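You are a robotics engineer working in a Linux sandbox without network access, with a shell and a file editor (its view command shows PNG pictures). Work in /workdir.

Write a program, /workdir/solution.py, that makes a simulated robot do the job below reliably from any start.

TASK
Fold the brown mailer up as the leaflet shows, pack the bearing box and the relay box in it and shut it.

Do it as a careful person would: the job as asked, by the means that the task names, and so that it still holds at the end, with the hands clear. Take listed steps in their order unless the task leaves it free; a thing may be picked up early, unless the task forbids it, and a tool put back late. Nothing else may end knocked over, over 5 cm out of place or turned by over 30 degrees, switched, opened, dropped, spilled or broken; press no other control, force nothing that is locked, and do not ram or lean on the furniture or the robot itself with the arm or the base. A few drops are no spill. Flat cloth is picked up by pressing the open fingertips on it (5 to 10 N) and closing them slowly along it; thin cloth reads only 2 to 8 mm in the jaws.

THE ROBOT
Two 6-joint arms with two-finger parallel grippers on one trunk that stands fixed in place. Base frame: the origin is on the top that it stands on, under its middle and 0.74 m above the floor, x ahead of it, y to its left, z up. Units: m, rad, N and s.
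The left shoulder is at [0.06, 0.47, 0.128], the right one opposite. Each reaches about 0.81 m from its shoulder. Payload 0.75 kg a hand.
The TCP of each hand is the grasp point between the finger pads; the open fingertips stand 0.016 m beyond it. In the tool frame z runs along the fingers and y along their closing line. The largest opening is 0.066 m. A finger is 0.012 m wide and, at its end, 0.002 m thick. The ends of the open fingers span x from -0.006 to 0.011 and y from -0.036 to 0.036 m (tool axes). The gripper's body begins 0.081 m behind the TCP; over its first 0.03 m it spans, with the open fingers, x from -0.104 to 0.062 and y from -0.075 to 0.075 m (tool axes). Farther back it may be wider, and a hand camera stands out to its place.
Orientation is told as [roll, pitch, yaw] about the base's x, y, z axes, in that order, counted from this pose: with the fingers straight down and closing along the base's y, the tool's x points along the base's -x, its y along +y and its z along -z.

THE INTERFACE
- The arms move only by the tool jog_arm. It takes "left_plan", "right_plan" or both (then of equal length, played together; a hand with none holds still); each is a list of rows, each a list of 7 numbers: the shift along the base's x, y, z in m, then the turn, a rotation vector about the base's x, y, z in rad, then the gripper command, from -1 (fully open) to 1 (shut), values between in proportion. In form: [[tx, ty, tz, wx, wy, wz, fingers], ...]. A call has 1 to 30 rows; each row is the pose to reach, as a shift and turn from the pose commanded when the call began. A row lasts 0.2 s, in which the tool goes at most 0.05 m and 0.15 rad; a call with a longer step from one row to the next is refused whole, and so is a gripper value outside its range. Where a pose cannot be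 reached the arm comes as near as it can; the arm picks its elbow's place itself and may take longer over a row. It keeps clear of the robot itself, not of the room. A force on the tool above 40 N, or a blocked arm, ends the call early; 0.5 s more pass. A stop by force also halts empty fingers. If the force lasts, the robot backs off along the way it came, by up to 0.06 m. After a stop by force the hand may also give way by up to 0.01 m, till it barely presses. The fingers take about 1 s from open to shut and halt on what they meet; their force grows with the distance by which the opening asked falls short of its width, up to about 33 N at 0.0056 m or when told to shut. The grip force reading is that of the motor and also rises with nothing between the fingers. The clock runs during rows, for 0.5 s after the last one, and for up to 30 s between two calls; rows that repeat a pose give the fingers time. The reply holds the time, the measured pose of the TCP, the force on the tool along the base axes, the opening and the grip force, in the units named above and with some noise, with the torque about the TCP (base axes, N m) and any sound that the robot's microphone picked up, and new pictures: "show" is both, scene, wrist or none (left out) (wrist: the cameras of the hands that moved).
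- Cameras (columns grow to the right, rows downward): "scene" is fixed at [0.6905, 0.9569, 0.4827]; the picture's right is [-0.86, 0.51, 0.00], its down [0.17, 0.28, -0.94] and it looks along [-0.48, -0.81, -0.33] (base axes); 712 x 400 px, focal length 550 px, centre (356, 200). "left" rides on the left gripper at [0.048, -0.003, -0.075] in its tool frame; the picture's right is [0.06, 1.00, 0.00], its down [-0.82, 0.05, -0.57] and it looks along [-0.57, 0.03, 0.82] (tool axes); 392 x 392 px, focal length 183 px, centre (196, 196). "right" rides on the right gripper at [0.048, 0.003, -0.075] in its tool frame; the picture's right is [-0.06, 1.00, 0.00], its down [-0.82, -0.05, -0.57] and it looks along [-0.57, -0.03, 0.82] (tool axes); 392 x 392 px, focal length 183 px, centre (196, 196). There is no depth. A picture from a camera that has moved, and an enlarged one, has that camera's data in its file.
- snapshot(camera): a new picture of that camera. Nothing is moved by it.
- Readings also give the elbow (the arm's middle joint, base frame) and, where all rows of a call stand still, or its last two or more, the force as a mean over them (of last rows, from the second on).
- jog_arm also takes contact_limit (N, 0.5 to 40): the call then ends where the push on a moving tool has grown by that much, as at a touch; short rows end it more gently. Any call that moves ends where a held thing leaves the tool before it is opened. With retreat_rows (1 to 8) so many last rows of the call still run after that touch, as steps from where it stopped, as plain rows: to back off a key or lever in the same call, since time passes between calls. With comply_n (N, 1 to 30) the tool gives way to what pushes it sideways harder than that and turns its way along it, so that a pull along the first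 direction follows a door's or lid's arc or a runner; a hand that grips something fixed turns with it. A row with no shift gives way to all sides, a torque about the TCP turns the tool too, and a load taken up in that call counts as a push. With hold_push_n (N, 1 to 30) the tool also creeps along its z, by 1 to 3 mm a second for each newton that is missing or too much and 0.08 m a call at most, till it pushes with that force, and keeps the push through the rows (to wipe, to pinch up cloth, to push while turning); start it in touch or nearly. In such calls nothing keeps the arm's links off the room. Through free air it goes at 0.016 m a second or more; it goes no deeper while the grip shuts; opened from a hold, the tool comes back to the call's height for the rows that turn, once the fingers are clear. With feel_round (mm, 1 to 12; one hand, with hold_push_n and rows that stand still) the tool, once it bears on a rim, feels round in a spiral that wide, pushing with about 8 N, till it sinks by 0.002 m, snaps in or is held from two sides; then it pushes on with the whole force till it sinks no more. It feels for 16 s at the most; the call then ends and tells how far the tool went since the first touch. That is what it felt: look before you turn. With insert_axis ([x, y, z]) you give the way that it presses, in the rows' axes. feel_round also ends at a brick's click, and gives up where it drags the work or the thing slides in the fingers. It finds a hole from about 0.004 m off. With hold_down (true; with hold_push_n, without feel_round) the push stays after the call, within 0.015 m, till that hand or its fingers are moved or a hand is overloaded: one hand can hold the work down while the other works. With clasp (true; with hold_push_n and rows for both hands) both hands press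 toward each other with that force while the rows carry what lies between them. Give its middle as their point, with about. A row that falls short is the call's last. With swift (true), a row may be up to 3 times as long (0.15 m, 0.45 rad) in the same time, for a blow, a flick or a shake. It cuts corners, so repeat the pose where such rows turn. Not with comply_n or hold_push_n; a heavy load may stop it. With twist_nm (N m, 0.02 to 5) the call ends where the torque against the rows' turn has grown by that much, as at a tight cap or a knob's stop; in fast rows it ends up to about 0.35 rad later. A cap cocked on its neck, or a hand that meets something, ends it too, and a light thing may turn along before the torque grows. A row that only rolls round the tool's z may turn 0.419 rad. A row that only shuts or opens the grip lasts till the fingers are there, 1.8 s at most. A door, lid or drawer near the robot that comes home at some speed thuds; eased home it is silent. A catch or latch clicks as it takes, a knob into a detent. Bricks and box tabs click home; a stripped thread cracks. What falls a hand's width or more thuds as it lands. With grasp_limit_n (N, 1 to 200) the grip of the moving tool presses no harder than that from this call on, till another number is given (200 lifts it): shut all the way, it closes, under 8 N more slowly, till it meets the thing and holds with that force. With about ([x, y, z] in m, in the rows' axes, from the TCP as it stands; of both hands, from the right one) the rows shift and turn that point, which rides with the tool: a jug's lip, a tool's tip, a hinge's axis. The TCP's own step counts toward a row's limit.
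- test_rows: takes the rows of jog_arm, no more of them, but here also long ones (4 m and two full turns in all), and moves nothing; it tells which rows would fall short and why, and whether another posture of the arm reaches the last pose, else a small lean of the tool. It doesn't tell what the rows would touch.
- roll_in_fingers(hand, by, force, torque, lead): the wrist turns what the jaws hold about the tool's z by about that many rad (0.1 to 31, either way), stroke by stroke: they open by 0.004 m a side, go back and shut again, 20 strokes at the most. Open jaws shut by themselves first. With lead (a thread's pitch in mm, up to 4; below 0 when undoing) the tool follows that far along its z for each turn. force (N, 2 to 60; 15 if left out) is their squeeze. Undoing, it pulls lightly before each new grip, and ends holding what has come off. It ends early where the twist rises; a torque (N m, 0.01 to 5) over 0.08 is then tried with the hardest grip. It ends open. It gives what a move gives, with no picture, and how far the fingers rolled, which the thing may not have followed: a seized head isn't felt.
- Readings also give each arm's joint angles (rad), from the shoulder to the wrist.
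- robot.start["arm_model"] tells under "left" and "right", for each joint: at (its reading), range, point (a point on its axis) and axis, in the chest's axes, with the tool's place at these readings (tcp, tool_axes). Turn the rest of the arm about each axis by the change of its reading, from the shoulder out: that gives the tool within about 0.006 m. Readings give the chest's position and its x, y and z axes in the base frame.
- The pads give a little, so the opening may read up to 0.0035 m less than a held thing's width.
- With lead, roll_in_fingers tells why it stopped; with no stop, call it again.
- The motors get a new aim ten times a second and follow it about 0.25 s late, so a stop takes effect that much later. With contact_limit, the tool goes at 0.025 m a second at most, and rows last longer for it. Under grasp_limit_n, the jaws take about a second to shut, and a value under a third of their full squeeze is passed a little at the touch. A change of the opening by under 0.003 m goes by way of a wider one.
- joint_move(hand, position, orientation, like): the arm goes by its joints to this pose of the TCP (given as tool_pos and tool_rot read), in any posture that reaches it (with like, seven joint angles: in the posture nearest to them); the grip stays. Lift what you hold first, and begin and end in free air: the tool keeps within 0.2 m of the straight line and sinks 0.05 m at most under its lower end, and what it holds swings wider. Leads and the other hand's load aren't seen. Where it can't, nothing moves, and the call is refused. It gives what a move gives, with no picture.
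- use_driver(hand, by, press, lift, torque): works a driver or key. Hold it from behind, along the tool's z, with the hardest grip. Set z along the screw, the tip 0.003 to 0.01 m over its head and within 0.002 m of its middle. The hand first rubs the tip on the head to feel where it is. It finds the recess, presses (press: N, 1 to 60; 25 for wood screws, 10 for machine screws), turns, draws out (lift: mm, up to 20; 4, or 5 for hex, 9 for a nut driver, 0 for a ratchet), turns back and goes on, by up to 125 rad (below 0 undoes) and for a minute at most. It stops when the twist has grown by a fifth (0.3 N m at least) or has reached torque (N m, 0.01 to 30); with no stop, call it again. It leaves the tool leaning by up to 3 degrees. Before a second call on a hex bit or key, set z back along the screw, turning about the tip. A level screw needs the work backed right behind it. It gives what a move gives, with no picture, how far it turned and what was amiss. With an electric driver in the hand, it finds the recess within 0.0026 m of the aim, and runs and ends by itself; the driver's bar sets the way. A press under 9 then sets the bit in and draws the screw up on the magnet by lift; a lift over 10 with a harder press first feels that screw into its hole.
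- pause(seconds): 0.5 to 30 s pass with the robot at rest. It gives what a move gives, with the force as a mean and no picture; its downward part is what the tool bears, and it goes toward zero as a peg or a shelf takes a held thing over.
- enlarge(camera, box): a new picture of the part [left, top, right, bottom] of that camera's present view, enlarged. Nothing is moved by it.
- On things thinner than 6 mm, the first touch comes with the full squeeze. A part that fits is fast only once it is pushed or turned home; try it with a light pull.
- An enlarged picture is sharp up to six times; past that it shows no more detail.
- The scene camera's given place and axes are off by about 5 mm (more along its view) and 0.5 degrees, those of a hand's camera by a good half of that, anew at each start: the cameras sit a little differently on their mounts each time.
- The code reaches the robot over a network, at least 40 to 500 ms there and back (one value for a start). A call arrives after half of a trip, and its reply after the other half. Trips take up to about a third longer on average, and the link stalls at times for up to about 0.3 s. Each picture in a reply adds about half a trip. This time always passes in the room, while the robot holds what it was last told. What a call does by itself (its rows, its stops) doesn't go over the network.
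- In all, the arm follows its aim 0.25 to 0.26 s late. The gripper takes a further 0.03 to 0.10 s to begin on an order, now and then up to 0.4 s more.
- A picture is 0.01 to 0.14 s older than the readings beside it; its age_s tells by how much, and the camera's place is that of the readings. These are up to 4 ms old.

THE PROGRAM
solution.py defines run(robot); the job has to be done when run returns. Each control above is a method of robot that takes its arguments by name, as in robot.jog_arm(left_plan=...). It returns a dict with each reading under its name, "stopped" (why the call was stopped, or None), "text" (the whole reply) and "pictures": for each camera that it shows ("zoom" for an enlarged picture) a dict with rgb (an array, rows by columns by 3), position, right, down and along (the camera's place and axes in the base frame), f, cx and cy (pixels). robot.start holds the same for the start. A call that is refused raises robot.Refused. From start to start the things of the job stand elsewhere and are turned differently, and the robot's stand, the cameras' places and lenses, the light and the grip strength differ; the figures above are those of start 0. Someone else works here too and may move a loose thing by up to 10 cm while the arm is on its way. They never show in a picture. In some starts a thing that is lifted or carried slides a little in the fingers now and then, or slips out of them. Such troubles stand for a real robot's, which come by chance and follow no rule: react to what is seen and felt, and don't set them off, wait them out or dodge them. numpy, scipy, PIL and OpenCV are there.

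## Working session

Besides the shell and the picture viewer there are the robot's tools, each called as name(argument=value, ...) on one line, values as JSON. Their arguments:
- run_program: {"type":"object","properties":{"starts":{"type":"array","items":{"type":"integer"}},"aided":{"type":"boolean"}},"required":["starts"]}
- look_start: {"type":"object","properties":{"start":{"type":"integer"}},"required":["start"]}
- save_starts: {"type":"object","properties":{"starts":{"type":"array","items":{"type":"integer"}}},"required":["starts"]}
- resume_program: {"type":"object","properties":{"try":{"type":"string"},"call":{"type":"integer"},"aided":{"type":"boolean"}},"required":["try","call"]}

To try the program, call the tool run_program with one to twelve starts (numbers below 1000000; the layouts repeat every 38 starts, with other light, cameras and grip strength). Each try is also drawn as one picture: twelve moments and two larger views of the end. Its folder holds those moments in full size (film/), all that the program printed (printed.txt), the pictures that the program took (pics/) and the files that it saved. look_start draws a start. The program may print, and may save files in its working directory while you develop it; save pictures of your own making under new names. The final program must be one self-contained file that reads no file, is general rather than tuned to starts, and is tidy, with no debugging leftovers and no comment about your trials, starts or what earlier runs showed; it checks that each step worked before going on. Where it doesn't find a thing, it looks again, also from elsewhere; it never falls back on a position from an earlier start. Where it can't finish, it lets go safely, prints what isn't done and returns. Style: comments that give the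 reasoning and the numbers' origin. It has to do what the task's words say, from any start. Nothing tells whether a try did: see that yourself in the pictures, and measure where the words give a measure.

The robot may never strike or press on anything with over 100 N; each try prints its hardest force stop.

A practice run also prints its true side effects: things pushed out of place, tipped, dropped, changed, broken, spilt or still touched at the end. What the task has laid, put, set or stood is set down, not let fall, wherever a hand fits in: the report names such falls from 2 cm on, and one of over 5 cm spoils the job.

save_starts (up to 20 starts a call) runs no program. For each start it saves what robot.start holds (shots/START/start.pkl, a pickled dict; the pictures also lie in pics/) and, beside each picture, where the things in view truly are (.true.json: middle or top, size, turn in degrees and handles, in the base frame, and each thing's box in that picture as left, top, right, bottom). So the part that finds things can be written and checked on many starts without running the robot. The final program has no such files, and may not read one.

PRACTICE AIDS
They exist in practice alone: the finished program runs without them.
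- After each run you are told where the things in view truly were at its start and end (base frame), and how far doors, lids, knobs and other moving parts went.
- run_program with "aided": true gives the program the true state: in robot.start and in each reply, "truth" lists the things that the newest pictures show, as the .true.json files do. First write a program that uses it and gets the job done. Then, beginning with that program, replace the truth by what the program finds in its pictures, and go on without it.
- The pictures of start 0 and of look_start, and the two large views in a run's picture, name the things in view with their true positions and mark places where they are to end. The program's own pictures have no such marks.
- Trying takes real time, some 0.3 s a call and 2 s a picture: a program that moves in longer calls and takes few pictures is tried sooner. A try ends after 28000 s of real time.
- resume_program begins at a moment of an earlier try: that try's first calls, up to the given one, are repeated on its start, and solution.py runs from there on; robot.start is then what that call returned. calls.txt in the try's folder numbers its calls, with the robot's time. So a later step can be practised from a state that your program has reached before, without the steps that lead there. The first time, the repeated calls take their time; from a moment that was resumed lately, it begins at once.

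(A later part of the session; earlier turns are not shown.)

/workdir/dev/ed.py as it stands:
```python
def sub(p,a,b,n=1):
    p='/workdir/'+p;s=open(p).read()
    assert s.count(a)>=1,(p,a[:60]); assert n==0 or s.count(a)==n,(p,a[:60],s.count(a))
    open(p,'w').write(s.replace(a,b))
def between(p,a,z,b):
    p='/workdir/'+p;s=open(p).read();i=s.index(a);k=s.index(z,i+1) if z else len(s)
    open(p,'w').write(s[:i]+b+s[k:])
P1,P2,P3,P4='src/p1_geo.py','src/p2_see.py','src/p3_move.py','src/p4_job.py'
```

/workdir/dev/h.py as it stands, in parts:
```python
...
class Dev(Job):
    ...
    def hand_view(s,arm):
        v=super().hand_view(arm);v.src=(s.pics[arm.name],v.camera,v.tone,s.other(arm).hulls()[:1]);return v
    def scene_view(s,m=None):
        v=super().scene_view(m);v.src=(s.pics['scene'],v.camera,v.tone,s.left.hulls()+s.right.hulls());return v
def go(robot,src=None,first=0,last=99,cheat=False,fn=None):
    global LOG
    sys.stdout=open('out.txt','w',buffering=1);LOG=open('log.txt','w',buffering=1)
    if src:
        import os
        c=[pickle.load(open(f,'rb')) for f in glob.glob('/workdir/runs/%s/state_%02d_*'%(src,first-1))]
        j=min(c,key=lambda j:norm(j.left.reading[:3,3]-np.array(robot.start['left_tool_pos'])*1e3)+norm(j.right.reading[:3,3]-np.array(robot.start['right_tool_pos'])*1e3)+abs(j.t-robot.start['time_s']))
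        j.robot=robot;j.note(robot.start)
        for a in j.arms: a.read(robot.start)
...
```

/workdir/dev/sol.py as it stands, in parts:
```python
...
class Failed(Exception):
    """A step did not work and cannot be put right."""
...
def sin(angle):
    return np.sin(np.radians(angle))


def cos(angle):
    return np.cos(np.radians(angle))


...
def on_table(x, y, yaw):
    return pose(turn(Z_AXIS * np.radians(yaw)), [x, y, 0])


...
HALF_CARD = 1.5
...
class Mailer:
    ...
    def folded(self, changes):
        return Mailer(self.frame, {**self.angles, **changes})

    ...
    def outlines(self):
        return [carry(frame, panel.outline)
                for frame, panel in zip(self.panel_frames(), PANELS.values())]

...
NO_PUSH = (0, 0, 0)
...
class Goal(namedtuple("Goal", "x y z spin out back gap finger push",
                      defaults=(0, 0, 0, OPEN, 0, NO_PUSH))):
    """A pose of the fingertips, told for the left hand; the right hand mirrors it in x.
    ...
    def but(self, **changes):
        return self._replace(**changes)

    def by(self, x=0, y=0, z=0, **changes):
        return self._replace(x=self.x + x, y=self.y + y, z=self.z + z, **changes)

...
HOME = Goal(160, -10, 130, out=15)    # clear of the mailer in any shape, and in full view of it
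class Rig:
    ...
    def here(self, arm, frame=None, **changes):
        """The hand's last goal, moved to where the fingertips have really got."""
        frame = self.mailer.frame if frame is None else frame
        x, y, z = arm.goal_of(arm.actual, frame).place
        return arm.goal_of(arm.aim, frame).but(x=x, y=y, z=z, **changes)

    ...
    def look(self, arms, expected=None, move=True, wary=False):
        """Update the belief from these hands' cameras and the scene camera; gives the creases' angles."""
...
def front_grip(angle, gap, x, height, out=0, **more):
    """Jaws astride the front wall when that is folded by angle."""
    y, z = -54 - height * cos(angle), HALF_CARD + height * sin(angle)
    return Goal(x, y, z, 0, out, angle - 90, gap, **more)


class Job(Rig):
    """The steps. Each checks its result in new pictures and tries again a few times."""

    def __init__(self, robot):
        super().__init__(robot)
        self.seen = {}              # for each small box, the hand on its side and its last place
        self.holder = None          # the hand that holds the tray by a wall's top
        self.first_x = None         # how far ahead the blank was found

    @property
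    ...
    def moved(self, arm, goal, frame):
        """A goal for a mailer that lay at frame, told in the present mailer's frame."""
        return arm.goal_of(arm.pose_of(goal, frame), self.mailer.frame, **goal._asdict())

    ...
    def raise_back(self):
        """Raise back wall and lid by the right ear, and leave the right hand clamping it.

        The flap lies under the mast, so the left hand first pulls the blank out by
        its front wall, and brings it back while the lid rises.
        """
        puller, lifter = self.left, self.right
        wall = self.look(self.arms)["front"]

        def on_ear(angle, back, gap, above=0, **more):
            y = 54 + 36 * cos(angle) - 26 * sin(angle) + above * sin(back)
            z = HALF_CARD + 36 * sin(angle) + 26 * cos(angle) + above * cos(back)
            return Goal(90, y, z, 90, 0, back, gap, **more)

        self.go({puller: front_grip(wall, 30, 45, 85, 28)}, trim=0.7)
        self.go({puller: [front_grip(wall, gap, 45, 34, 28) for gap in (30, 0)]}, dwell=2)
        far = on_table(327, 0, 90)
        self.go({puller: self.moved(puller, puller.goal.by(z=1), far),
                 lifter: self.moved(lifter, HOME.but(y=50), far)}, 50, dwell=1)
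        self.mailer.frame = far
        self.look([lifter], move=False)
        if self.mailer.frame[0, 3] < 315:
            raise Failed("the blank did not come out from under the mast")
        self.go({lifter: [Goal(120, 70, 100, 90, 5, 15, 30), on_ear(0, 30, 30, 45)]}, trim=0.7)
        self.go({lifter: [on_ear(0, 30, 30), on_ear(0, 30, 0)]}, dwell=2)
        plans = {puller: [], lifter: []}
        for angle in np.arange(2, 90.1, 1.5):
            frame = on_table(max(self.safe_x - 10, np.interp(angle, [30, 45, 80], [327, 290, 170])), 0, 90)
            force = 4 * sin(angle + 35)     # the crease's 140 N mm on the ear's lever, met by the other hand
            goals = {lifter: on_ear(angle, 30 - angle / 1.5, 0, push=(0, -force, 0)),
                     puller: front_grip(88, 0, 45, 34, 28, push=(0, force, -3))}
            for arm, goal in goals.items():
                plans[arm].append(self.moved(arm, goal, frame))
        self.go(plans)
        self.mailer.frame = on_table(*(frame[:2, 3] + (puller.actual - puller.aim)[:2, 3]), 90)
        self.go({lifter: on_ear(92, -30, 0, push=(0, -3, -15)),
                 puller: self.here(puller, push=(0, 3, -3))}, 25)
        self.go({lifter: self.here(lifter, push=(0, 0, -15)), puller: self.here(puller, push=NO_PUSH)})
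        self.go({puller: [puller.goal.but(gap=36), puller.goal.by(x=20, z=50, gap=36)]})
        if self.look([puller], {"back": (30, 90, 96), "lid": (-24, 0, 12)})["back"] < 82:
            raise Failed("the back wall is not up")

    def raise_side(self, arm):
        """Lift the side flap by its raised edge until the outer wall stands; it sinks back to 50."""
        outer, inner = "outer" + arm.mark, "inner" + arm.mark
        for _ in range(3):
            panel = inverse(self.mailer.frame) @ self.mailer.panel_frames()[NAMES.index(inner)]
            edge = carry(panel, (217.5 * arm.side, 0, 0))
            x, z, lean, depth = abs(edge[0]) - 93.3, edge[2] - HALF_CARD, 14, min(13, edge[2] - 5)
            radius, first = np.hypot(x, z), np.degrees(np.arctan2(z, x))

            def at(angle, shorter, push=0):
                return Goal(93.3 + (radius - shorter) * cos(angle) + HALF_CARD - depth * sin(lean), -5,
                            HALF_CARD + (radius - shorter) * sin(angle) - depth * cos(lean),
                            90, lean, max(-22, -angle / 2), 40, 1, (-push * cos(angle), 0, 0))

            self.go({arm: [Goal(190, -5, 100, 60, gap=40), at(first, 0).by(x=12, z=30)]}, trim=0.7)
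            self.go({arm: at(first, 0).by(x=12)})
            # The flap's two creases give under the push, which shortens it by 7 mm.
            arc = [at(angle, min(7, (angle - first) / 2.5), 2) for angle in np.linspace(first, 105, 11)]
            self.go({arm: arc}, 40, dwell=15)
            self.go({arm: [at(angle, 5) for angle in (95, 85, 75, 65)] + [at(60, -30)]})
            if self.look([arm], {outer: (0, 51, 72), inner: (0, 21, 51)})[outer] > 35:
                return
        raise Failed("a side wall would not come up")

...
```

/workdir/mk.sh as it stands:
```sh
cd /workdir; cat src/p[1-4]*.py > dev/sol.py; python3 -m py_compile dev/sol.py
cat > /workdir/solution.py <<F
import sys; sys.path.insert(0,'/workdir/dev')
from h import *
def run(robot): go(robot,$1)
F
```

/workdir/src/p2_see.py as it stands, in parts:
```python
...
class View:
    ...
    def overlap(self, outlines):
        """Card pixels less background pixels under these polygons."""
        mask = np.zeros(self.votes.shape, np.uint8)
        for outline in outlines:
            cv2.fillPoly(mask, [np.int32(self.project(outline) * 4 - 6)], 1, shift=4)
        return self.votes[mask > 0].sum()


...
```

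View /tmp/m.png

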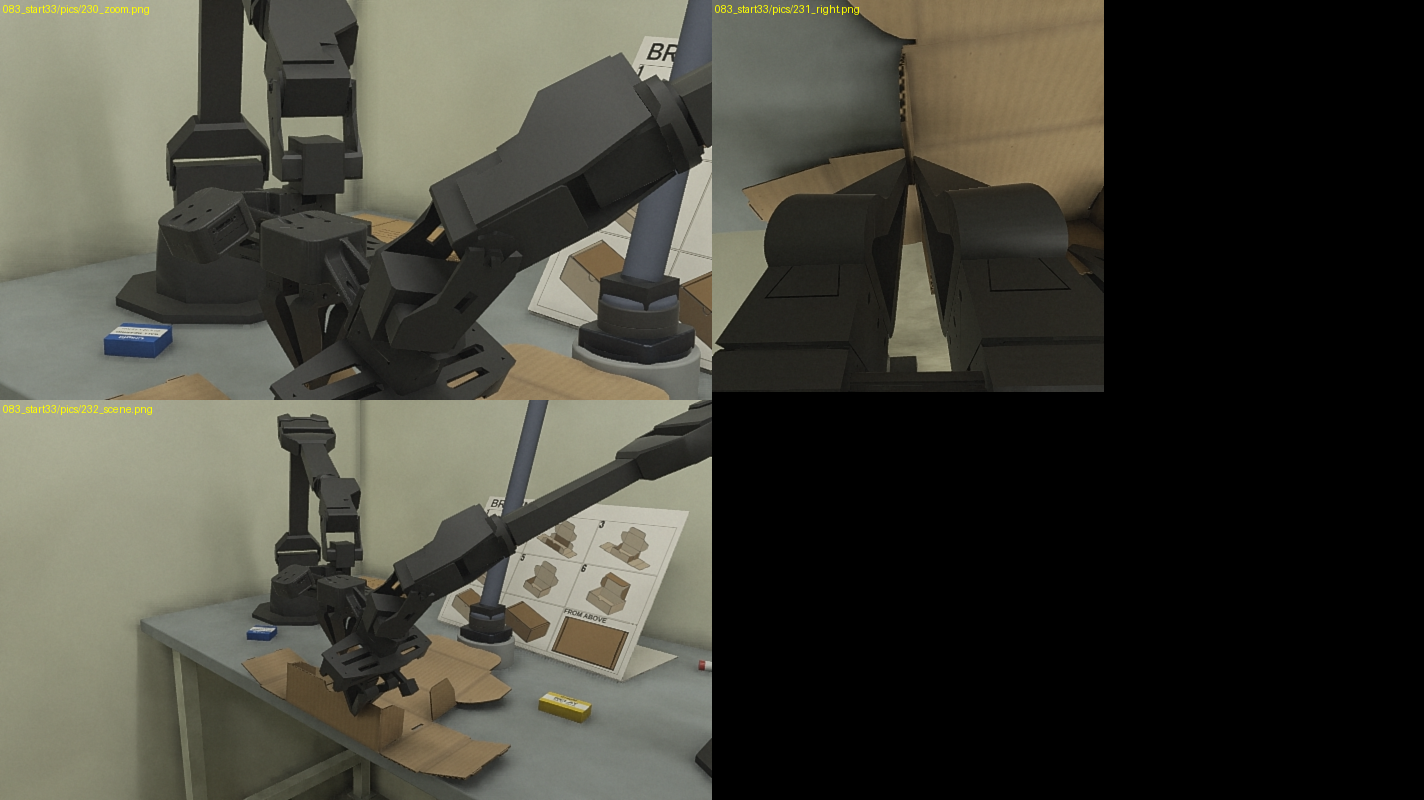

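resume_program(try="082_start33", call=191, aided=true)

```text
start 33: the program ran to its end; ended at 370 s after 3 calls; force stops 0; side effects: spares mailer front is still touched; spares mailer left back ear is still touched; picture: runs/084_start33/film.png
truly, at the start (base frame, m): brown mailer middle [0.223, -0.076, 0.002], turned 105.0 degrees; bearing box middle [0.219, -0.383, 0.008], turned -54.0 degrees; brown mailer inside top [0.219, -0.077, 0.003], turned 105.0 degrees; relay box middle [0.092, 0.198, 0.009], turned 95.0 degrees; brown mailer right front ear middle [0.273, 0.055, 0.002], turned to -0.0 degrees (shut 90.0, open 0.0); brown mailer front wall middle [0.303, -0.054, 0.002], turned to 0.0 degrees (shut 90.0, open 0.0); brown mailer right outer wall middle [0.191, 0.043, 0.002], turned to -0.0 degrees (shut 90.0, open 0.0); brown mailer right wall top middle [0.183, 0.075, 0.002], turned to 0.0 degrees (shut 90.0, open 0.0); brown mailer right inner wall middle [0.174, 0.106, 0.002], turned to 0.0 degrees (shut 90.0, open 0.0); brown mailer left front ear middle [0.332, -0.164, 0.002], turned to -0.0 degrees (shut 90.0, open 0.0); brown mailer left inner wall middle [0.272, -0.257, 0.002], turned to 0.0 degrees (shut 90.0, open 0.0); brown mailer right back ear middle [0.114, 0.013, 0.002], turned to 0.0 degrees (shut 90.0, open 0.0); brown mailer back wall middle [0.142, -0.097, 0.002], turned to -0.0 degrees (shut 90.0, open 0.0); brown mailer left wall top middle [0.263, -0.226, 0.002], turned to 0.0 degrees (shut 90.0, open 0.0); brown mailer left outer wall middle [0.255, -0.194, 0.002], turned to -0.0 degrees (shut 90.0, open 0.0); brown mailer left back ear middle [0.173, -0.207, 0.002], turned to 0.0 degrees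 (shut 90.0, open 0.0)
truly, at the end (base frame, m): brown mailer middle [0.334, 0.0, 0.003], turned 90.0 degrees; bearing box middle [0.219, -0.383, 0.008], turned -54.0 degrees; brown mailer inside top [0.33, 0.0, 0.004], turned 90.0 degrees; relay box middle [0.092, 0.198, 0.009], turned 95.0 degrees; brown mailer left back ear middle [0.252, -0.09, 0.025], turned to 89.4 degrees (shut 90.0, open 0.0); brown mailer right front ear middle [0.365, 0.088, 0.032], turned to 94.4 degrees (shut 90.0, open 0.0); brown mailer front wall middle [0.388, 0.0, 0.033], turned to 88.9 degrees (shut 90.0, open 0.0); brown mailer left lid wing middle [0.168, -0.103, 0.002], turned to 0.6 degrees (shut 90.0, open 0.0); brown mailer back wall middle [0.25, 0.0, 0.002], turned to 0.4 degrees (shut 90.0, open 0.0); brown mailer right outer wall middle [0.334, 0.123, 0.003], turned to -0.0 degrees (shut 90.0, open 0.0); brown mailer left outer wall middle [0.334, -0.123, 0.003], turned to 0.2 degrees (shut 90.0, open 0.0); brown mailer lid middle [0.169, 0.0, 0.002], turned to 0.4 degrees (shut 90.0, open 0.0); brown mailer left wall top middle [0.334, -0.156, 0.003], turned to -0.5 degrees (shut 90.0, open 0.0); brown mailer left front ear middle [0.364, -0.089, 0.032], turned to 93.7 degrees (shut 90.0, open 0.0); brown mailer right wall top middle [0.334, 0.156, 0.003], turned to 0.9 degrees (shut 90.0, open 0.0); brown mailer left inner wall middle [0.334, -0.187, 0.011], turned to 16.3 degrees (shut 90.0, open 0.0)
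truly, parts that move: brown mailer right front ear turns from 90 (shut) to 0 (open) degrees: -0 at the start, -28.6 to 158.6 on the way, 94.4 at the end; brown mailer front wall turns from 90 (shut) to 0 (open) degrees: 0 at the start, 0 to 148.6 on the way, 88.9 at the end; brown mailer right outer wall turns from 90 (shut) to 0 (open) degrees: -0 at the start, -0.2 to 0.5 on the way, -0 at the end; brown mailer right wall top turns from 90 (shut) to 0 (open) degrees: 0 at the start, 0 to 5.2 on the way, 0.9 at the end; brown mailer right inner wall turns from 90 (shut) to 0 (open) degrees: 0 at the start, 0 to 40.3 on the way, 15.5 at the end; brown mailer left front ear turns from 90 (shut) to 0 (open) degrees: -0 at the start, -28.6 to 158.9 on the way, 93.7 at the end; brown mailer left inner wall turns from 90 (shut) to 0 (open) degrees: 0 at the start, 0 to 41.4 on the way, 16.3 at the end; brown mailer right back ear turns from 90 (shut) to 0 (open) degrees: 0 at the start, 0 to 172 on the way, 94.4 at the end
time_s: 369.5
left_tool_pos: [0.3877, 0.0455, 0.0529]
left_tool_rot: [0.014, -0.508, -1.548]
left_force: [-9.4, 8.4, 0.6]
left_mean force: [-7.95, 7.09, 0.47]
left_moment: [-0.2, -0.11, 0.23]
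left_grip_width: 0.0019
left_grip_force: 32.8
left_joint angles: [0.792, 0.489, 0.0, 1.56, 0.485, 0.761, -1.049]
left_elbow: [0.1961, 0.3319, 0.365]
right_tool_pos: [0.24, -0.0886, 0.0417]
right_tool_rot: [0.032, -0.543, -0.071]
right_force: [-0.3, -4.7, 2.9]
right_mean force: [-0.1, -2.53, 3.73]
right_moment: [0.22, 0.13, 0.08]
right_grip_width: 0.0019
right_grip_force: 33.6
right_joint angles: [1.372, 0.321, 0.0, 1.897, -0.682, 0.935, 1.854]
right_elbow: [0.09, -0.3221, 0.3939]
right joints allow a turn about the tool's z of: [1.222, -4.887]
chest position: [-0.0001, 0.0, 0.128]
chest axes: [[1.0, 0.0, 0.0], [0.0, 1.0, 0.0], [0.0, 0.0, 1.0]]
{'name': 'brown mailer', 'centre': [0.334, 0.0, 0.003], 'size': [0.186, 0.108, 0.003], 'yaw': 90.0, 'tilt': 1, 'foot_top_z': [0.0, 0.005]}
{'name': 'brown mailer left back ear', 'centre': [0.252, -0.09, 0.025], 'handles': [[0.255, -0.09, 0.044]], 'moves': 'turns', 'axis': [-1.0, 0.0, -0.01], 'pivot': [0.25, -0.09, 0.002], 'now': 89.4, 'shut_open': [90.0, 0.0]}
{'name': 'brown mailer left lid wing', 'centre': [0.168, -0.103, 0.002], 'handles': [[0.157, -0.124, 0.002]], 'moves': 'turns', 'axis': [-1.0, 0.0, 0.0], 'pivot': [0.17, -0.082, 0.002], 'now': 0.6, 'shut_open': [90.0, 0.0]}
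{'name': 'brown mailer back wall', 'centre': [0.25, 0.0, 0.002], 'moves': 'turns', 'axis': [0.0, 1.0, 0.0], 'pivot': [0.28, 0.0, 0.002], 'now': 0.4, 'shut_open': [90.0, 0.0]}
{'name': 'brown mailer lid', 'centre': [0.169, 0.0, 0.002], 'moves': 'turns', 'axis': [0.0, 1.0, 0.0], 'pivot': [0.221, 0.0, 0.002], 'now': 0.4, 'shut_open': [90.0, 0.0]}
```

```bash
cd /workdir && cp dev/sol_081.py solution.py && sed -n 128,256p src/p2_see.py; sed -n 604,787p src/p4_job.py
```

```text
    return Edges(*(values[keep] for values in (
        points, panels, slopes, steps[12:-12][best], strengths, ~ground[:, centre - 8])))


def evidence(views, mailer, root="floor"):
    """Edges found count for a belief; edges missed, and bare table, count against it."""
    found = [find_edges(view, mailer, 3, root) for view in views]
    return np.concatenate([e.strengths * np.exp(-(e.offsets / 3) ** 2) - 0.3 - 0.7 * ~e.on_card
                           for e in found])


def scan_angle(views, mailer, name, low, high):
    options = [mailer.folded({name: angle}) for angle in np.arange(low, high + 1, 3.0)]
    if name == "back" and mailer.lid_slope < 30:
        # A lid that is down stays down as the back wall leans.
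        options = [option.folded({"lid": option.angles["lid"] + option.lid_slope - mailer.lid_slope})
                   for option in options]
    return max(options, key=lambda option: evidence(views, option, name).sum()
               - abs(option.angles[name] - mailer.angles[name]) / 20)


def scan_place(views, mailer, reach, swing):
    """Coarse search by silhouette: a grid of 25 mm and 15 degrees, then ever finer steps."""
    local = Mailer(np.eye(4), mailer.angles).outlines()

    def score(option):
        outlines = [carry(option.frame, outline) for outline in local]
        return sum(view.overlap(outlines) for view in views)

    shifts = np.arange(-reach, reach + 1, 25)
    moves = grid(shifts, shifts, np.arange(-swing, swing + 1, 15))
    mailer = max((mailer.shifted(*move) for move in moves), key=score)
    for size in (12, 8, 5, 3):
        moves = grid(*[(0, -size, size)] * 3) * (1, 1, 0.5)
        mailer = max((mailer.shifted(*move) for move in moves), key=score)
    return mailer


def fit(views, mailer, doubts, reaches, place_doubt=(15, 15, 8), camera_doubt=(1, 0.004)):
    """Gauss-Newton fit of the model to the edges.

    Unknown are the mailer's place, the creases named in doubts and a small
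    correction of each camera (mm, rad); each is tied to its first value by its doubt.
    """
    first, cameras, names = mailer, [view.camera for view in views], list(doubts)
    scale = np.r_[place_doubt, list(doubts.values()), np.tile(np.repeat(camera_doubt, 3), len(views))]
    state, head = np.zeros(len(scale)), 3 + len(names)
    for reach in reaches:
        frames, blocks = mailer.panel_frames(), []
        for number, view in enumerate(views):
            edges = find_edges(view, mailer, reach, outline_only=reach > 5)
            block = np.zeros((len(edges.points), len(scale)))
            block[:, :2] = edges.slopes[:, :2]
            block[:, 2] = np.radians(np.cross(edges.points - mailer.frame[:3, 3], edges.slopes)[:, 2])
            for column, name in enumerate(names, 3):
                index, panel = NAMES.index(name), PANELS[name]
                moments = np.cross(edges.points - carry(frames[index], panel.point), edges.slopes)
                axis = np.radians(frames[index, :3, :3] @ panel.axis)
                block[:, column] = moments @ axis * RIDES[index][edges.panels]
            block[:, head + 6 * number:][:, :6] = -np.c_[
                edges.slopes, np.cross(edges.points - view.camera[:3, 3], edges.slopes)]
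            blocks.append((block * scale, edges.offsets, edges.strengths))
        slopes, offsets, strengths = map(np.concatenate, zip(*blocks))
        step = np.zeros(len(scale))
        for spread in (reach, reach / 2, reach / 4, reach / 4):
            # Neighbouring points share their errors, so each is trusted to 1.5 pixels only.
            weights = strengths / (1 + ((offsets - slopes @ step) / spread) ** 2) / 1.5 ** 2
            weighted = slopes.T * weights
            step = np.linalg.solve(weighted @ slopes + np.eye(len(scale)), weighted @ offsets - state)
        state += step
        values = state * scale
        mailer = first.shifted(*values[:3]).folded(
            {name: first.angles[name] + change for name, change in zip(names, values[3:])})
        for view, camera, change in zip(views, cameras, values[head:].reshape(-1, 6)):
            view.camera = pose(turn(change[3:]) @ camera[:3, :3], camera[:3, 3] + change[:3])
    return mailer


def fit_camera(view, mailer, doubt):
    """Find a camera's true pose from the flat blank; gives how well the edges then agree."""
    given, outlines = view.camera, mailer.outlines()

    def score(camera):
        view.camera = camera
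        return view.overlap(outlines)

    for size in (1, 0.7, 0.5, 0.3, 0.2):
        options = [hinge(given[:3, 3], move) @ given
                   for move in grid(*[(0, -size, size)] * 3) * doubt[1]]
        view.camera = given = max(options, key=score)
    fit([view], mailer, {}, (16, 12, 8, 6, 4, 3, 3), (0.01, 0.01, 0.01), doubt)
    return evidence([view], mailer)


def match(views, mailer, expected, reach):
    """Fit the whole model, coarse to fine; gives it and how well the best view agrees.

    With every edge found the agreement is 0.7; with three in four it is 0.45.
    """
    mailer = scan_place(views, mailer, reach, 45 if reach else 0)
    mailer = fit(views, mailer, dict.fromkeys(expected, 3), (10, 8, 6, 4, 3))
    for name, (low, _, high) in expected.items():
        mailer = scan_angle(views, mailer, name, low, high)
    doubts = {name: 4 if name in expected else 1.5 for name in NAMES if mailer.angles[name]}
    mailer = fit(views, mailer, doubts, (4, 3, 3, 2))
    found = [evidence([view], mailer) for view in views]
    return mailer, max(scores.sum() / max(len(scores), 150) for scores in found)


def recognise(views, mailer, expected, wary):
    """Match the likely shape. In doubt try the others, and other places: it may have been moved.

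    expected gives (lowest, likely, highest) for each crease that has moved.
    """
    def shaped(share):
        return mailer.folded({name: np.interp(share, (-1, 0, 1), span) for name, span in expected.items()})

    found, agreement = match(views, shaped(0), expected, 0)
    if agreement > 0.43 and norm((found.frame - mailer.frame)[:2, 3]) < 12 and not wary:
        return found, agreement
    shares = (-1, -0.8, -0.6, -0.4, -0.2, 0, 0.5, 1) if expected else (0,)
    return max((match(views, shaped(share), expected, reach) for share in shares for reach in (0, 150)),
               key=lambda result: result[1])


Item = namedtuple("Item", "name size hue")
ITEMS = (Item("bearing box", (48, 48, 16), "blue"), Item("relay box", (62, 36, 17), "yellow"))


    # ---- the lid

    def on_lid(self, slope, x, up, inward, **more):
        """A goal that lies up the lid from its hinge and inward of its middle layer."""
        back = self.mailer.angles["back"]
        return Goal(x, 54 + 59 * cos(back) - up * cos(slope) - inward * sin(slope),
                    HALF_CARD + 59 * sin(back) + up * sin(slope) - inward * cos(slope), **more)

    def fold_wing(self, arm):
        """A wing only enters the tray if it stands at 90 or more, so it is pinched flat on the lid."""
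        name = "wing" + arm.mark
        self.hold(self.other(arm))
        self.look([arm])
        for _ in range(5):
            self.check_hold()
            if self.mailer.angles[name] < 35:
                self.crease_wing(arm, self.mailer.angles[name])
                likely = 54
            else:
                likely = 96 if self.pinch_wing(arm) else 66
            lid = self.mailer.angles["lid"]
            angles = self.look([arm], {"lid": (lid - 15, lid, lid + 15), name: (-9, likely, 111)})
            if angles[name] > 88 and likely > 90:
                return
        raise Failed("a lid wing does not stand square")

    def crease_wing(self, arm, angle):
        """Swing the wing to 100 degrees; at the 50 that stay, the jaws span wing and lid."""
        slope, lean = self.mailer.lid_slope, 28

        def at(a, gap, above=0):
            reach = 32 + above * sin(lean)
            axes = Rotation.from_euler("XZY", [90 - slope, -a, lean], True).as_matrix()
            return self.on_lid(slope, 82.3 + reach * cos(a), 70 + above * cos(lean), reach * sin(a),
                               gap=gap, **leaning(axes))

        self.go({arm: [at(angle, 36, 45).by(x=40, y=-30), at(angle, 36, 45)]}, trim=0.7)
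        self.go({arm: [at(angle, 36), at(angle, 0)]}, dwell=2)
        self.go({arm: [at(a, 0) for a in np.linspace(angle, 100, 11)]}, dwell=12)
        self.go({arm: [at(a, 0) for a in range(90, 49, -10)] + [at(50, 24), at(50, 24, 50)]})

    def pinch_wing(self, arm):
        """One finger sweeps the wing over while the other passes behind the lid; True if pinched flat."""
        slope = self.mailer.lid_slope

        def at(x, out, gap=42, inward=-5):
            return self.on_lid(slope, x, 70, inward, out=out, back=slope - 90, gap=gap, finger=-1)

        # At more than 40 degrees the hand would line up with the forearm, where the wrist flips.
        self.go({arm: [Goal(160, 20, 130, out=10, gap=44), at(135, 12)]}, trim=0.7)
        self.go({arm: [at(110, 20), at(85, 30), at(62, 37, 36), at(48, 40, 26)]}, 25)
        self.go({arm: at(50, 40, 0, 1.5)}, dwell=8)
        flat = arm.width < 12       # two layers of card and the wedge between them
        self.go({arm: [at(52, 40), at(85, 30), at(135, 12), Goal(160, 30, 130, out=10, gap=44)]}, 75)
        return flat

    def fold_wings(self):
        self.fold_wing(self.right)
        self.let_go(self.left)
        self.look(self.arms)
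        self.fold_wing(self.left)

    def fold_flap(self):
        """Leave the flap at only about 50 degrees: its spring is what keeps the lid shut."""
        arm = self.left
        for _ in range(3):
            self.check_hold()
            start, angle = self.mailer.lid_slope, self.mailer.angles["flap"]

            def at(a, gap, reach=36):
                slope = start + 0.15 * (a - angle)
                return self.on_lid(slope, 35, 105 + reach * cos(a), reach * sin(a),
                                   out=25, back=slope - a - 90, gap=gap)

            self.go({arm: [at(angle, 36, 80).by(x=120, y=-30), at(angle, 36, 80)]}, trim=0.7)
            self.go({arm: [at(angle, 36), at(angle, 0)]}, dwell=2)
            self.go({arm: [at(a, 0) for a in np.linspace(angle, 110, 12)]}, dwell=20)
            self.go({arm: [at(a, 0) for a in range(100, 59, -10)]
                     + [at(60, 24), at(60, 24, 80), at(60, 24, 80).by(x=130, y=-20)]})
            lid = self.mailer.angles["lid"]
            if self.look([arm], {"lid": (lid - 21, lid, lid + 21), "flap": (-9, 57, 81)})["flap"] > 42:
                return
        raise Failed("the tuck flap is not folded")

    def lower_lid(self):
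        """Bring the lid down so that the wings enter; held there, it stays half shut."""
        arm = self.left

        def at(slope, inward=-4, push=0):
            return self.on_lid(slope, 25, 93, inward, out=15, back=np.interp(slope, [40, 100], [0, 12]),
                               gap=0, push=(0, -push * sin(slope), -push * cos(slope)))

        for _ in range(3):
            self.check_hold()
            start = self.mailer.lid_slope
            self.go({arm: [at(start, -30).by(x=125), at(start, -26)]}, trim=0.7)
            for end in (65, 55, 15):    # the wings' edges pass the walls' tops between 65 and 55 degrees
                self.go({arm: [at(slope, push=1.5) for slope in np.linspace(start, end, 6)]}, 40)
                start = end
                if self.here(arm).y > arm.goal.y + 11:
                    break       # a wing rests on a wall
            else:
                self.wait(10)
            self.go({arm: [at(start + 15), at(start + 35), at(start + 40, -20)]}, 50)
            self.go({arm: arm.goal.by(x=110)})
            self.look([arm], {"back": (81, 90, 93), "lid": (-9, 45, 75), "flap": (30, 51, 81)})
            if self.mailer.lid_slope < 56:
                return
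        raise Failed("a wing does not enter the tray")

    def tuck(self):
        """The front fingertip bends the flap in behind the wall, the rear one takes over on the lid.

        The flap's edge passes the front wall when the lid is 30 degrees open, and
        has to be bent to over 100 degrees by then.
        """
        arm = self.left

        def on_flap(slope, angle, above=0, push=0):
            return self.on_lid(slope, 25, 105 + 32 * cos(angle) + (2 + above) * sin(angle),
                               32 * sin(angle) - (2 + above) * cos(angle), out=12, back=-38, gap=42, finger=1,
                               push=(0, push * sin(angle - slope), -push * cos(angle - slope)))

        def on_top(slope, back, gap, push):
            return self.on_lid(slope, 25, 74, -2, out=12, back=back, gap=gap, finger=-1, push=(0, 0, -push))

        for most, slip in ((114, 11.5), (116, 13), (118, 15), (122, 20)):
            self.check_hold()
            slope, angle = self.mailer.lid_slope, self.mailer.angles["flap"]
            self.go({arm: [on_flap(slope, angle, 40).by(x=110), on_flap(slope, angle, 30),
                           on_flap(slope, angle, 12)]}, trim=0.7)
            self.go({arm: [on_flap(slope + (37 - slope) * share ** 0.5, angle + (most - angle) * share,
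                                   push=4 * share) for share in np.linspace(0, 1, 6)]
                     + [on_flap(s, most - (37 - s) / 2, push=3.3) for s in (30, 21)]}, 20, dwell=1)
            # The push takes the finger 7 mm past its goal; if it is more, the tray gave way, not the flap.
            if self.here(arm).y < arm.goal.y + slip:
                self.go({arm: [on_top(20, -36, 46, 2), on_top(19, -30, 60, 2)]}, 10, dwell=2)
                self.go({arm: [on_top(18, 0, 60, 2), on_top(10, 8, 40, 3), on_top(0, 8, 40, 8)]},
                        20, dwell=15)
                self.lift([arm], 90)
            else:
                self.go({arm: [on_flap(30, 90, 10), on_flap(slope, angle, 30)]}, 40)
                self.go({arm: arm.goal.by(x=110)})
            self.look([arm], {"front": (81, 84, 93), "back": (81, 84, 93), "lid": (-9, 96, 102),
                              "flap": (-9, 84, 99)}, wary=True)
            if self.mailer.lid_slope < 22:
                self.mailer = self.mailer.folded({"flap": 84})      # out of sight now
                self.let_go(self.right)
                return
        raise Failed("the flap is not tucked in")

    def press_shut(self):
        """Press the lid home, then stand front and back wall upright, which tightens the flap."""
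        self.square_tray(2)
        for force in (10, 13):
            if self.mailer.lid_slope > 0:
                on_lid = Goal(20, -15, 61, 90, 28, gap=0)
                self.go({self.left: on_lid.but(z=115)}, trim=0.7)
                self.press({self.left: on_lid}, (0, 0, -2 * force))
                self.lift([self.left])
            self.squeeze_walls(force)
            angles = self.look(self.arms, {"front": (81, 90, 93), "back": (81, 87, 93), "lid": (30, 93, 102)})
            if self.mailer.lid_slope < 2.5 and min(angles["front"], angles["back"]) > 85:
                return
        if self.mailer.lid_slope > 4:
            raise Failed("the lid does not stay shut")

    def squeeze_walls(self, force):
        """Push on front and back wall along one line, so that the mailer neither slides nor turns."""
        ways = {self.right: 1, self.left: -1}
        # The leaning fingers touch about 6 mm outward of their tips.
        touch = {self.right: Goal(-6, -60, 45, 90, 28, -30, 0), self.left: Goal(-6, 65, 45, 0, 28, 5, 0)}

        def both(*stages):
            return {arm: [goal.by(y=-ways[arm] * off, z=up, push=(0, ways[arm] * push, 0))
                          for off, up, push in stages] for arm, goal in touch.items()}

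        ramp = [(0, 0, force * share) for share in np.linspace(0, 1, 7)]
        self.go(both((18, 55, 0)), trim=0.7)
        self.go(both((18, 0, 0)), trim=0.5)
        self.go(both(*ramp), 25, dwell=15)
        self.go(both(*ramp[::-1], (20, 0, 0)), 25)
        self.go(both((20, 55, 0)))
```

```bash
cd /workdir && sed -n 10,61p src/p2_see.py; cat > /tmp/e.py <<'E'
import sys; sys.path.insert(0,'/workdir/dev')
from ed import *
sub(P4,'''class Job(Rig):
''','''def ear_grip(angle, gap, above=0, **more):
    """Jaws on the back ear when the back wall is raised by angle; the wrist has room for two thirds of that."""
    back = max(-30, 30 - angle / 1.5)
    y = 54 + 36 * cos(angle) - 26 * sin(angle) + above * sin(back)
    z = HALF_CARD + 36 * sin(angle) + 26 * cos(angle) + above * cos(back)
    return Goal(90, y, z, 90, 0, back, gap, **more)


class Job(Rig):
''')
between(P4,'''        puller, lifter = self.left, self.right
''','''    def raise_side(self, arm):''','''        puller, lifter = self.left, self.right
        self.look(self.arms)
        for _ in range(3):
            self.pull_out(puller, lifter)
            followed = self.lift_by_ear(puller, lifter)
            eased = self.here(puller, push=NO_PUSH)
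            self.go({puller: [eased.but(gap=36), eased.by(x=20, z=50, gap=36)]})
            if followed and self.look([puller], {"back": (30, 90, 96), "lid": (-24, 0, 12)})["back"] > 82:
                return
            eased = self.here(lifter, push=NO_PUSH)
            self.go({lifter: [eased, eased.but(gap=24), eased.by(y=-15, z=60, gap=24)]})
            self.look(self.arms, {"back": (0, 30 * followed, 66), "lid": (-24, 0, 24)})
        raise Failed("the back wall is not up")

    def pull_out(self, puller, watcher):
        """Grip the front wall and pull the blank forward until its flap is 10 mm clear of the mast's foot."""
        wall, far = self.mailer.angles["front"], on_table(CLEAR_OF_MAST, 0, 90)
        self.go({puller: front_grip(wall, 30, 45, 85, 28)}, trim=0.7)
        self.go({puller: [front_grip(wall, gap, 45, 34, 28) for gap in (30, 0)]}, dwell=2)
        self.go({puller: self.moved(puller, puller.goal.by(z=1), far),
                 watcher: self.moved(watcher, HOME.but(y=50), far)}, 50, dwell=1)
        self.mailer.frame = far
        self.look([watcher], {"back": (0, 0, 60)} if self.mailer.angles["back"] > 3 else {}, move=False)
        if self.mailer.frame[0, 3] < CLEAR_OF_MAST - 12:
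            raise Failed("the blank did not come out from under the mast")

    def lift_by_ear(self, puller, lifter):
        """Swing the back wall up and bring the blank home; False if the lid stayed behind."""
        def swing(start, end):
            plans = {puller: [], lifter: []}
            for angle in np.linspace(start, end, int((end - start) / 1.5) + 1)[1:]:
                x = max(self.safe_x - 10, np.interp(angle, [30, 45, 80], [CLEAR_OF_MAST, 290, 170]))
                force = 4 * sin(angle + 35)     # the crease's 140 N mm on the ear's lever
                goals = {lifter: ear_grip(angle, 0, push=(0, -force, 0)),
                         puller: front_grip(88, 0, 45, 34, 28, push=(0, force, -3))}
                for arm, goal in goals.items():
                    plans[arm].append(self.moved(arm, goal, on_table(x, 0, 90)))
            self.go(plans)
            return x

        angle = max(0, self.mailer.angles["back"])
        self.go({lifter: [Goal(120, 70, 100, 90, 5, 15, 30), ear_grip(angle, 30, 45)]}, trim=0.7)
        self.go({lifter: [ear_grip(angle, 30), ear_grip(angle, 0)]}, dwell=2)
        if angle < 20:
            swing(angle, 30)
            angle = 30
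            # If the ear has slid in the fingers, the flap would be run against the mast's foot.
            if self.back_by_outline() < -10:
                return False
        x = swing(angle, 90)
        self.mailer.frame = on_table(*((x, 0) + (puller.actual - puller.aim)[:2, 3]), 90)
        self.go({lifter: ear_grip(92, 0, push=(0, -3, -15)), puller: self.here(puller, push=(0, 3, -3))}, 25)
        self.go({lifter: self.here(lifter, push=(0, 0, -15)), puller: self.here(puller, push=NO_PUSH)})
        return True

    def back_by_outline(self):
        """The back wall's rough angle from the silhouette, which will do while the hands tilt the blank."""
        self.views = [self.hand_view(arm) for arm in self.arms] + [self.scene_view()]
        return max(range(0, 37, 3), key=lambda angle: sum(
            view.overlap(self.mailer.folded({"back": angle}).outlines()) for view in self.views))

''')
sub('dev/h.py','''def go(robot,src''','''    def back_by_outline(s):
        r=super().back_by_outline();pickle.dump(dict(views=[v.src for v in s.views],guess=s.mailer,tang=dict(s.tang),Mt=s.Mt),open('mid_%03d.pkl'%s.n,'wb'));print('[mid %s/%s]'%(r,s.tang.get('back')),end=' ');return r
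def go(robot,src''')
E
python3 /tmp/e.py && sh mk.sh 'last=5'
```

```text
class View:
    """One picture, its camera's pose, and its pixels sorted into card, robot and the rest."""

    def __init__(self, picture, camera, tone=None, hulls=()):
        self.camera, self.focal = camera, picture["f"]
        self.centre = np.array([picture["cx"], picture["cy"]]) - 0.5
        rgb = picture["rgb"].astype(np.float32) + 4
        self.colour = np.log(cv2.GaussianBlur(rgb, (0, 0), 0.6))
        red, green, blue = cv2.split(cv2.GaussianBlur(rgb, (0, 0), 1.1))
        self.redness, self.blueness = np.log(red / green), np.log(blue / green)
        self.tone = tone or self.card_tone(green)
        redness, blueness, bright = self.tone
        self.redness -= redness
        self.blueness -= blueness
        # Card is 0.11 to 0.16 redder than table and walls; the robot has a third of its light.
        self.card = (abs(self.redness - 0.04) < 0.1) & (abs(self.blueness + 0.05) < 0.25)
        self.card &= green > 0.2 * bright
        # Its lit faces look like the table, so the hulls round the arms are left out as well.
        robot = np.uint8(green < 0.5 * bright)
        for hull in hulls:
            cv2.fillConvexPoly(robot, cv2.convexHull(np.int32(self.project(hull))), 1)
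        self.robot = (robot > 0) & ~self.card
        self.kinds = np.float32(np.dstack([self.card, self.robot, ~(self.card | self.robot)]))
        self.votes = cv2.resize(self.kinds[..., 0] - self.kinds[..., 2], None,
                                fx=0.25, fy=0.25, interpolation=cv2.INTER_AREA)

    def card_tone(self, green):
        """Each camera has its own cast, so the card's colour is taken from the picture."""
        lit = green > 70
        level = np.percentile(self.redness[lit], 98)
        for _ in range(4):
            card = lit & (abs(self.redness - level) < 0.05)
            level = np.median(self.redness[card])
        return level, np.median(self.blueness[card]), np.median(green[card])

    def project(self, points):
        local = (points - self.camera[:3, 3]) @ self.camera[:3, :3]
        return local[..., :2] / np.maximum(local[..., 2:], 10) * self.focal + self.centre

    def on_plane(self, pixels, z):
        rays = lifted((pixels - self.centre) / self.focal, 1) @ self.camera[:3, :3].T
        reach = (z - self.camera[2, 3]) / np.minimum(rays[..., 2:], -1e-3)
        return self.camera[:3, 3] + rays * reach

    def overlap(self, outlines):
        """Card pixels less background pixels under these polygons."""
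        mask = np.zeros(self.votes.shape, np.uint8)
        for outline in outlines:
            cv2.fillPoly(mask, [np.int32(self.project(outline) * 4 - 6)], 1, shift=4)
        return self.votes[mask > 0].sum()
```

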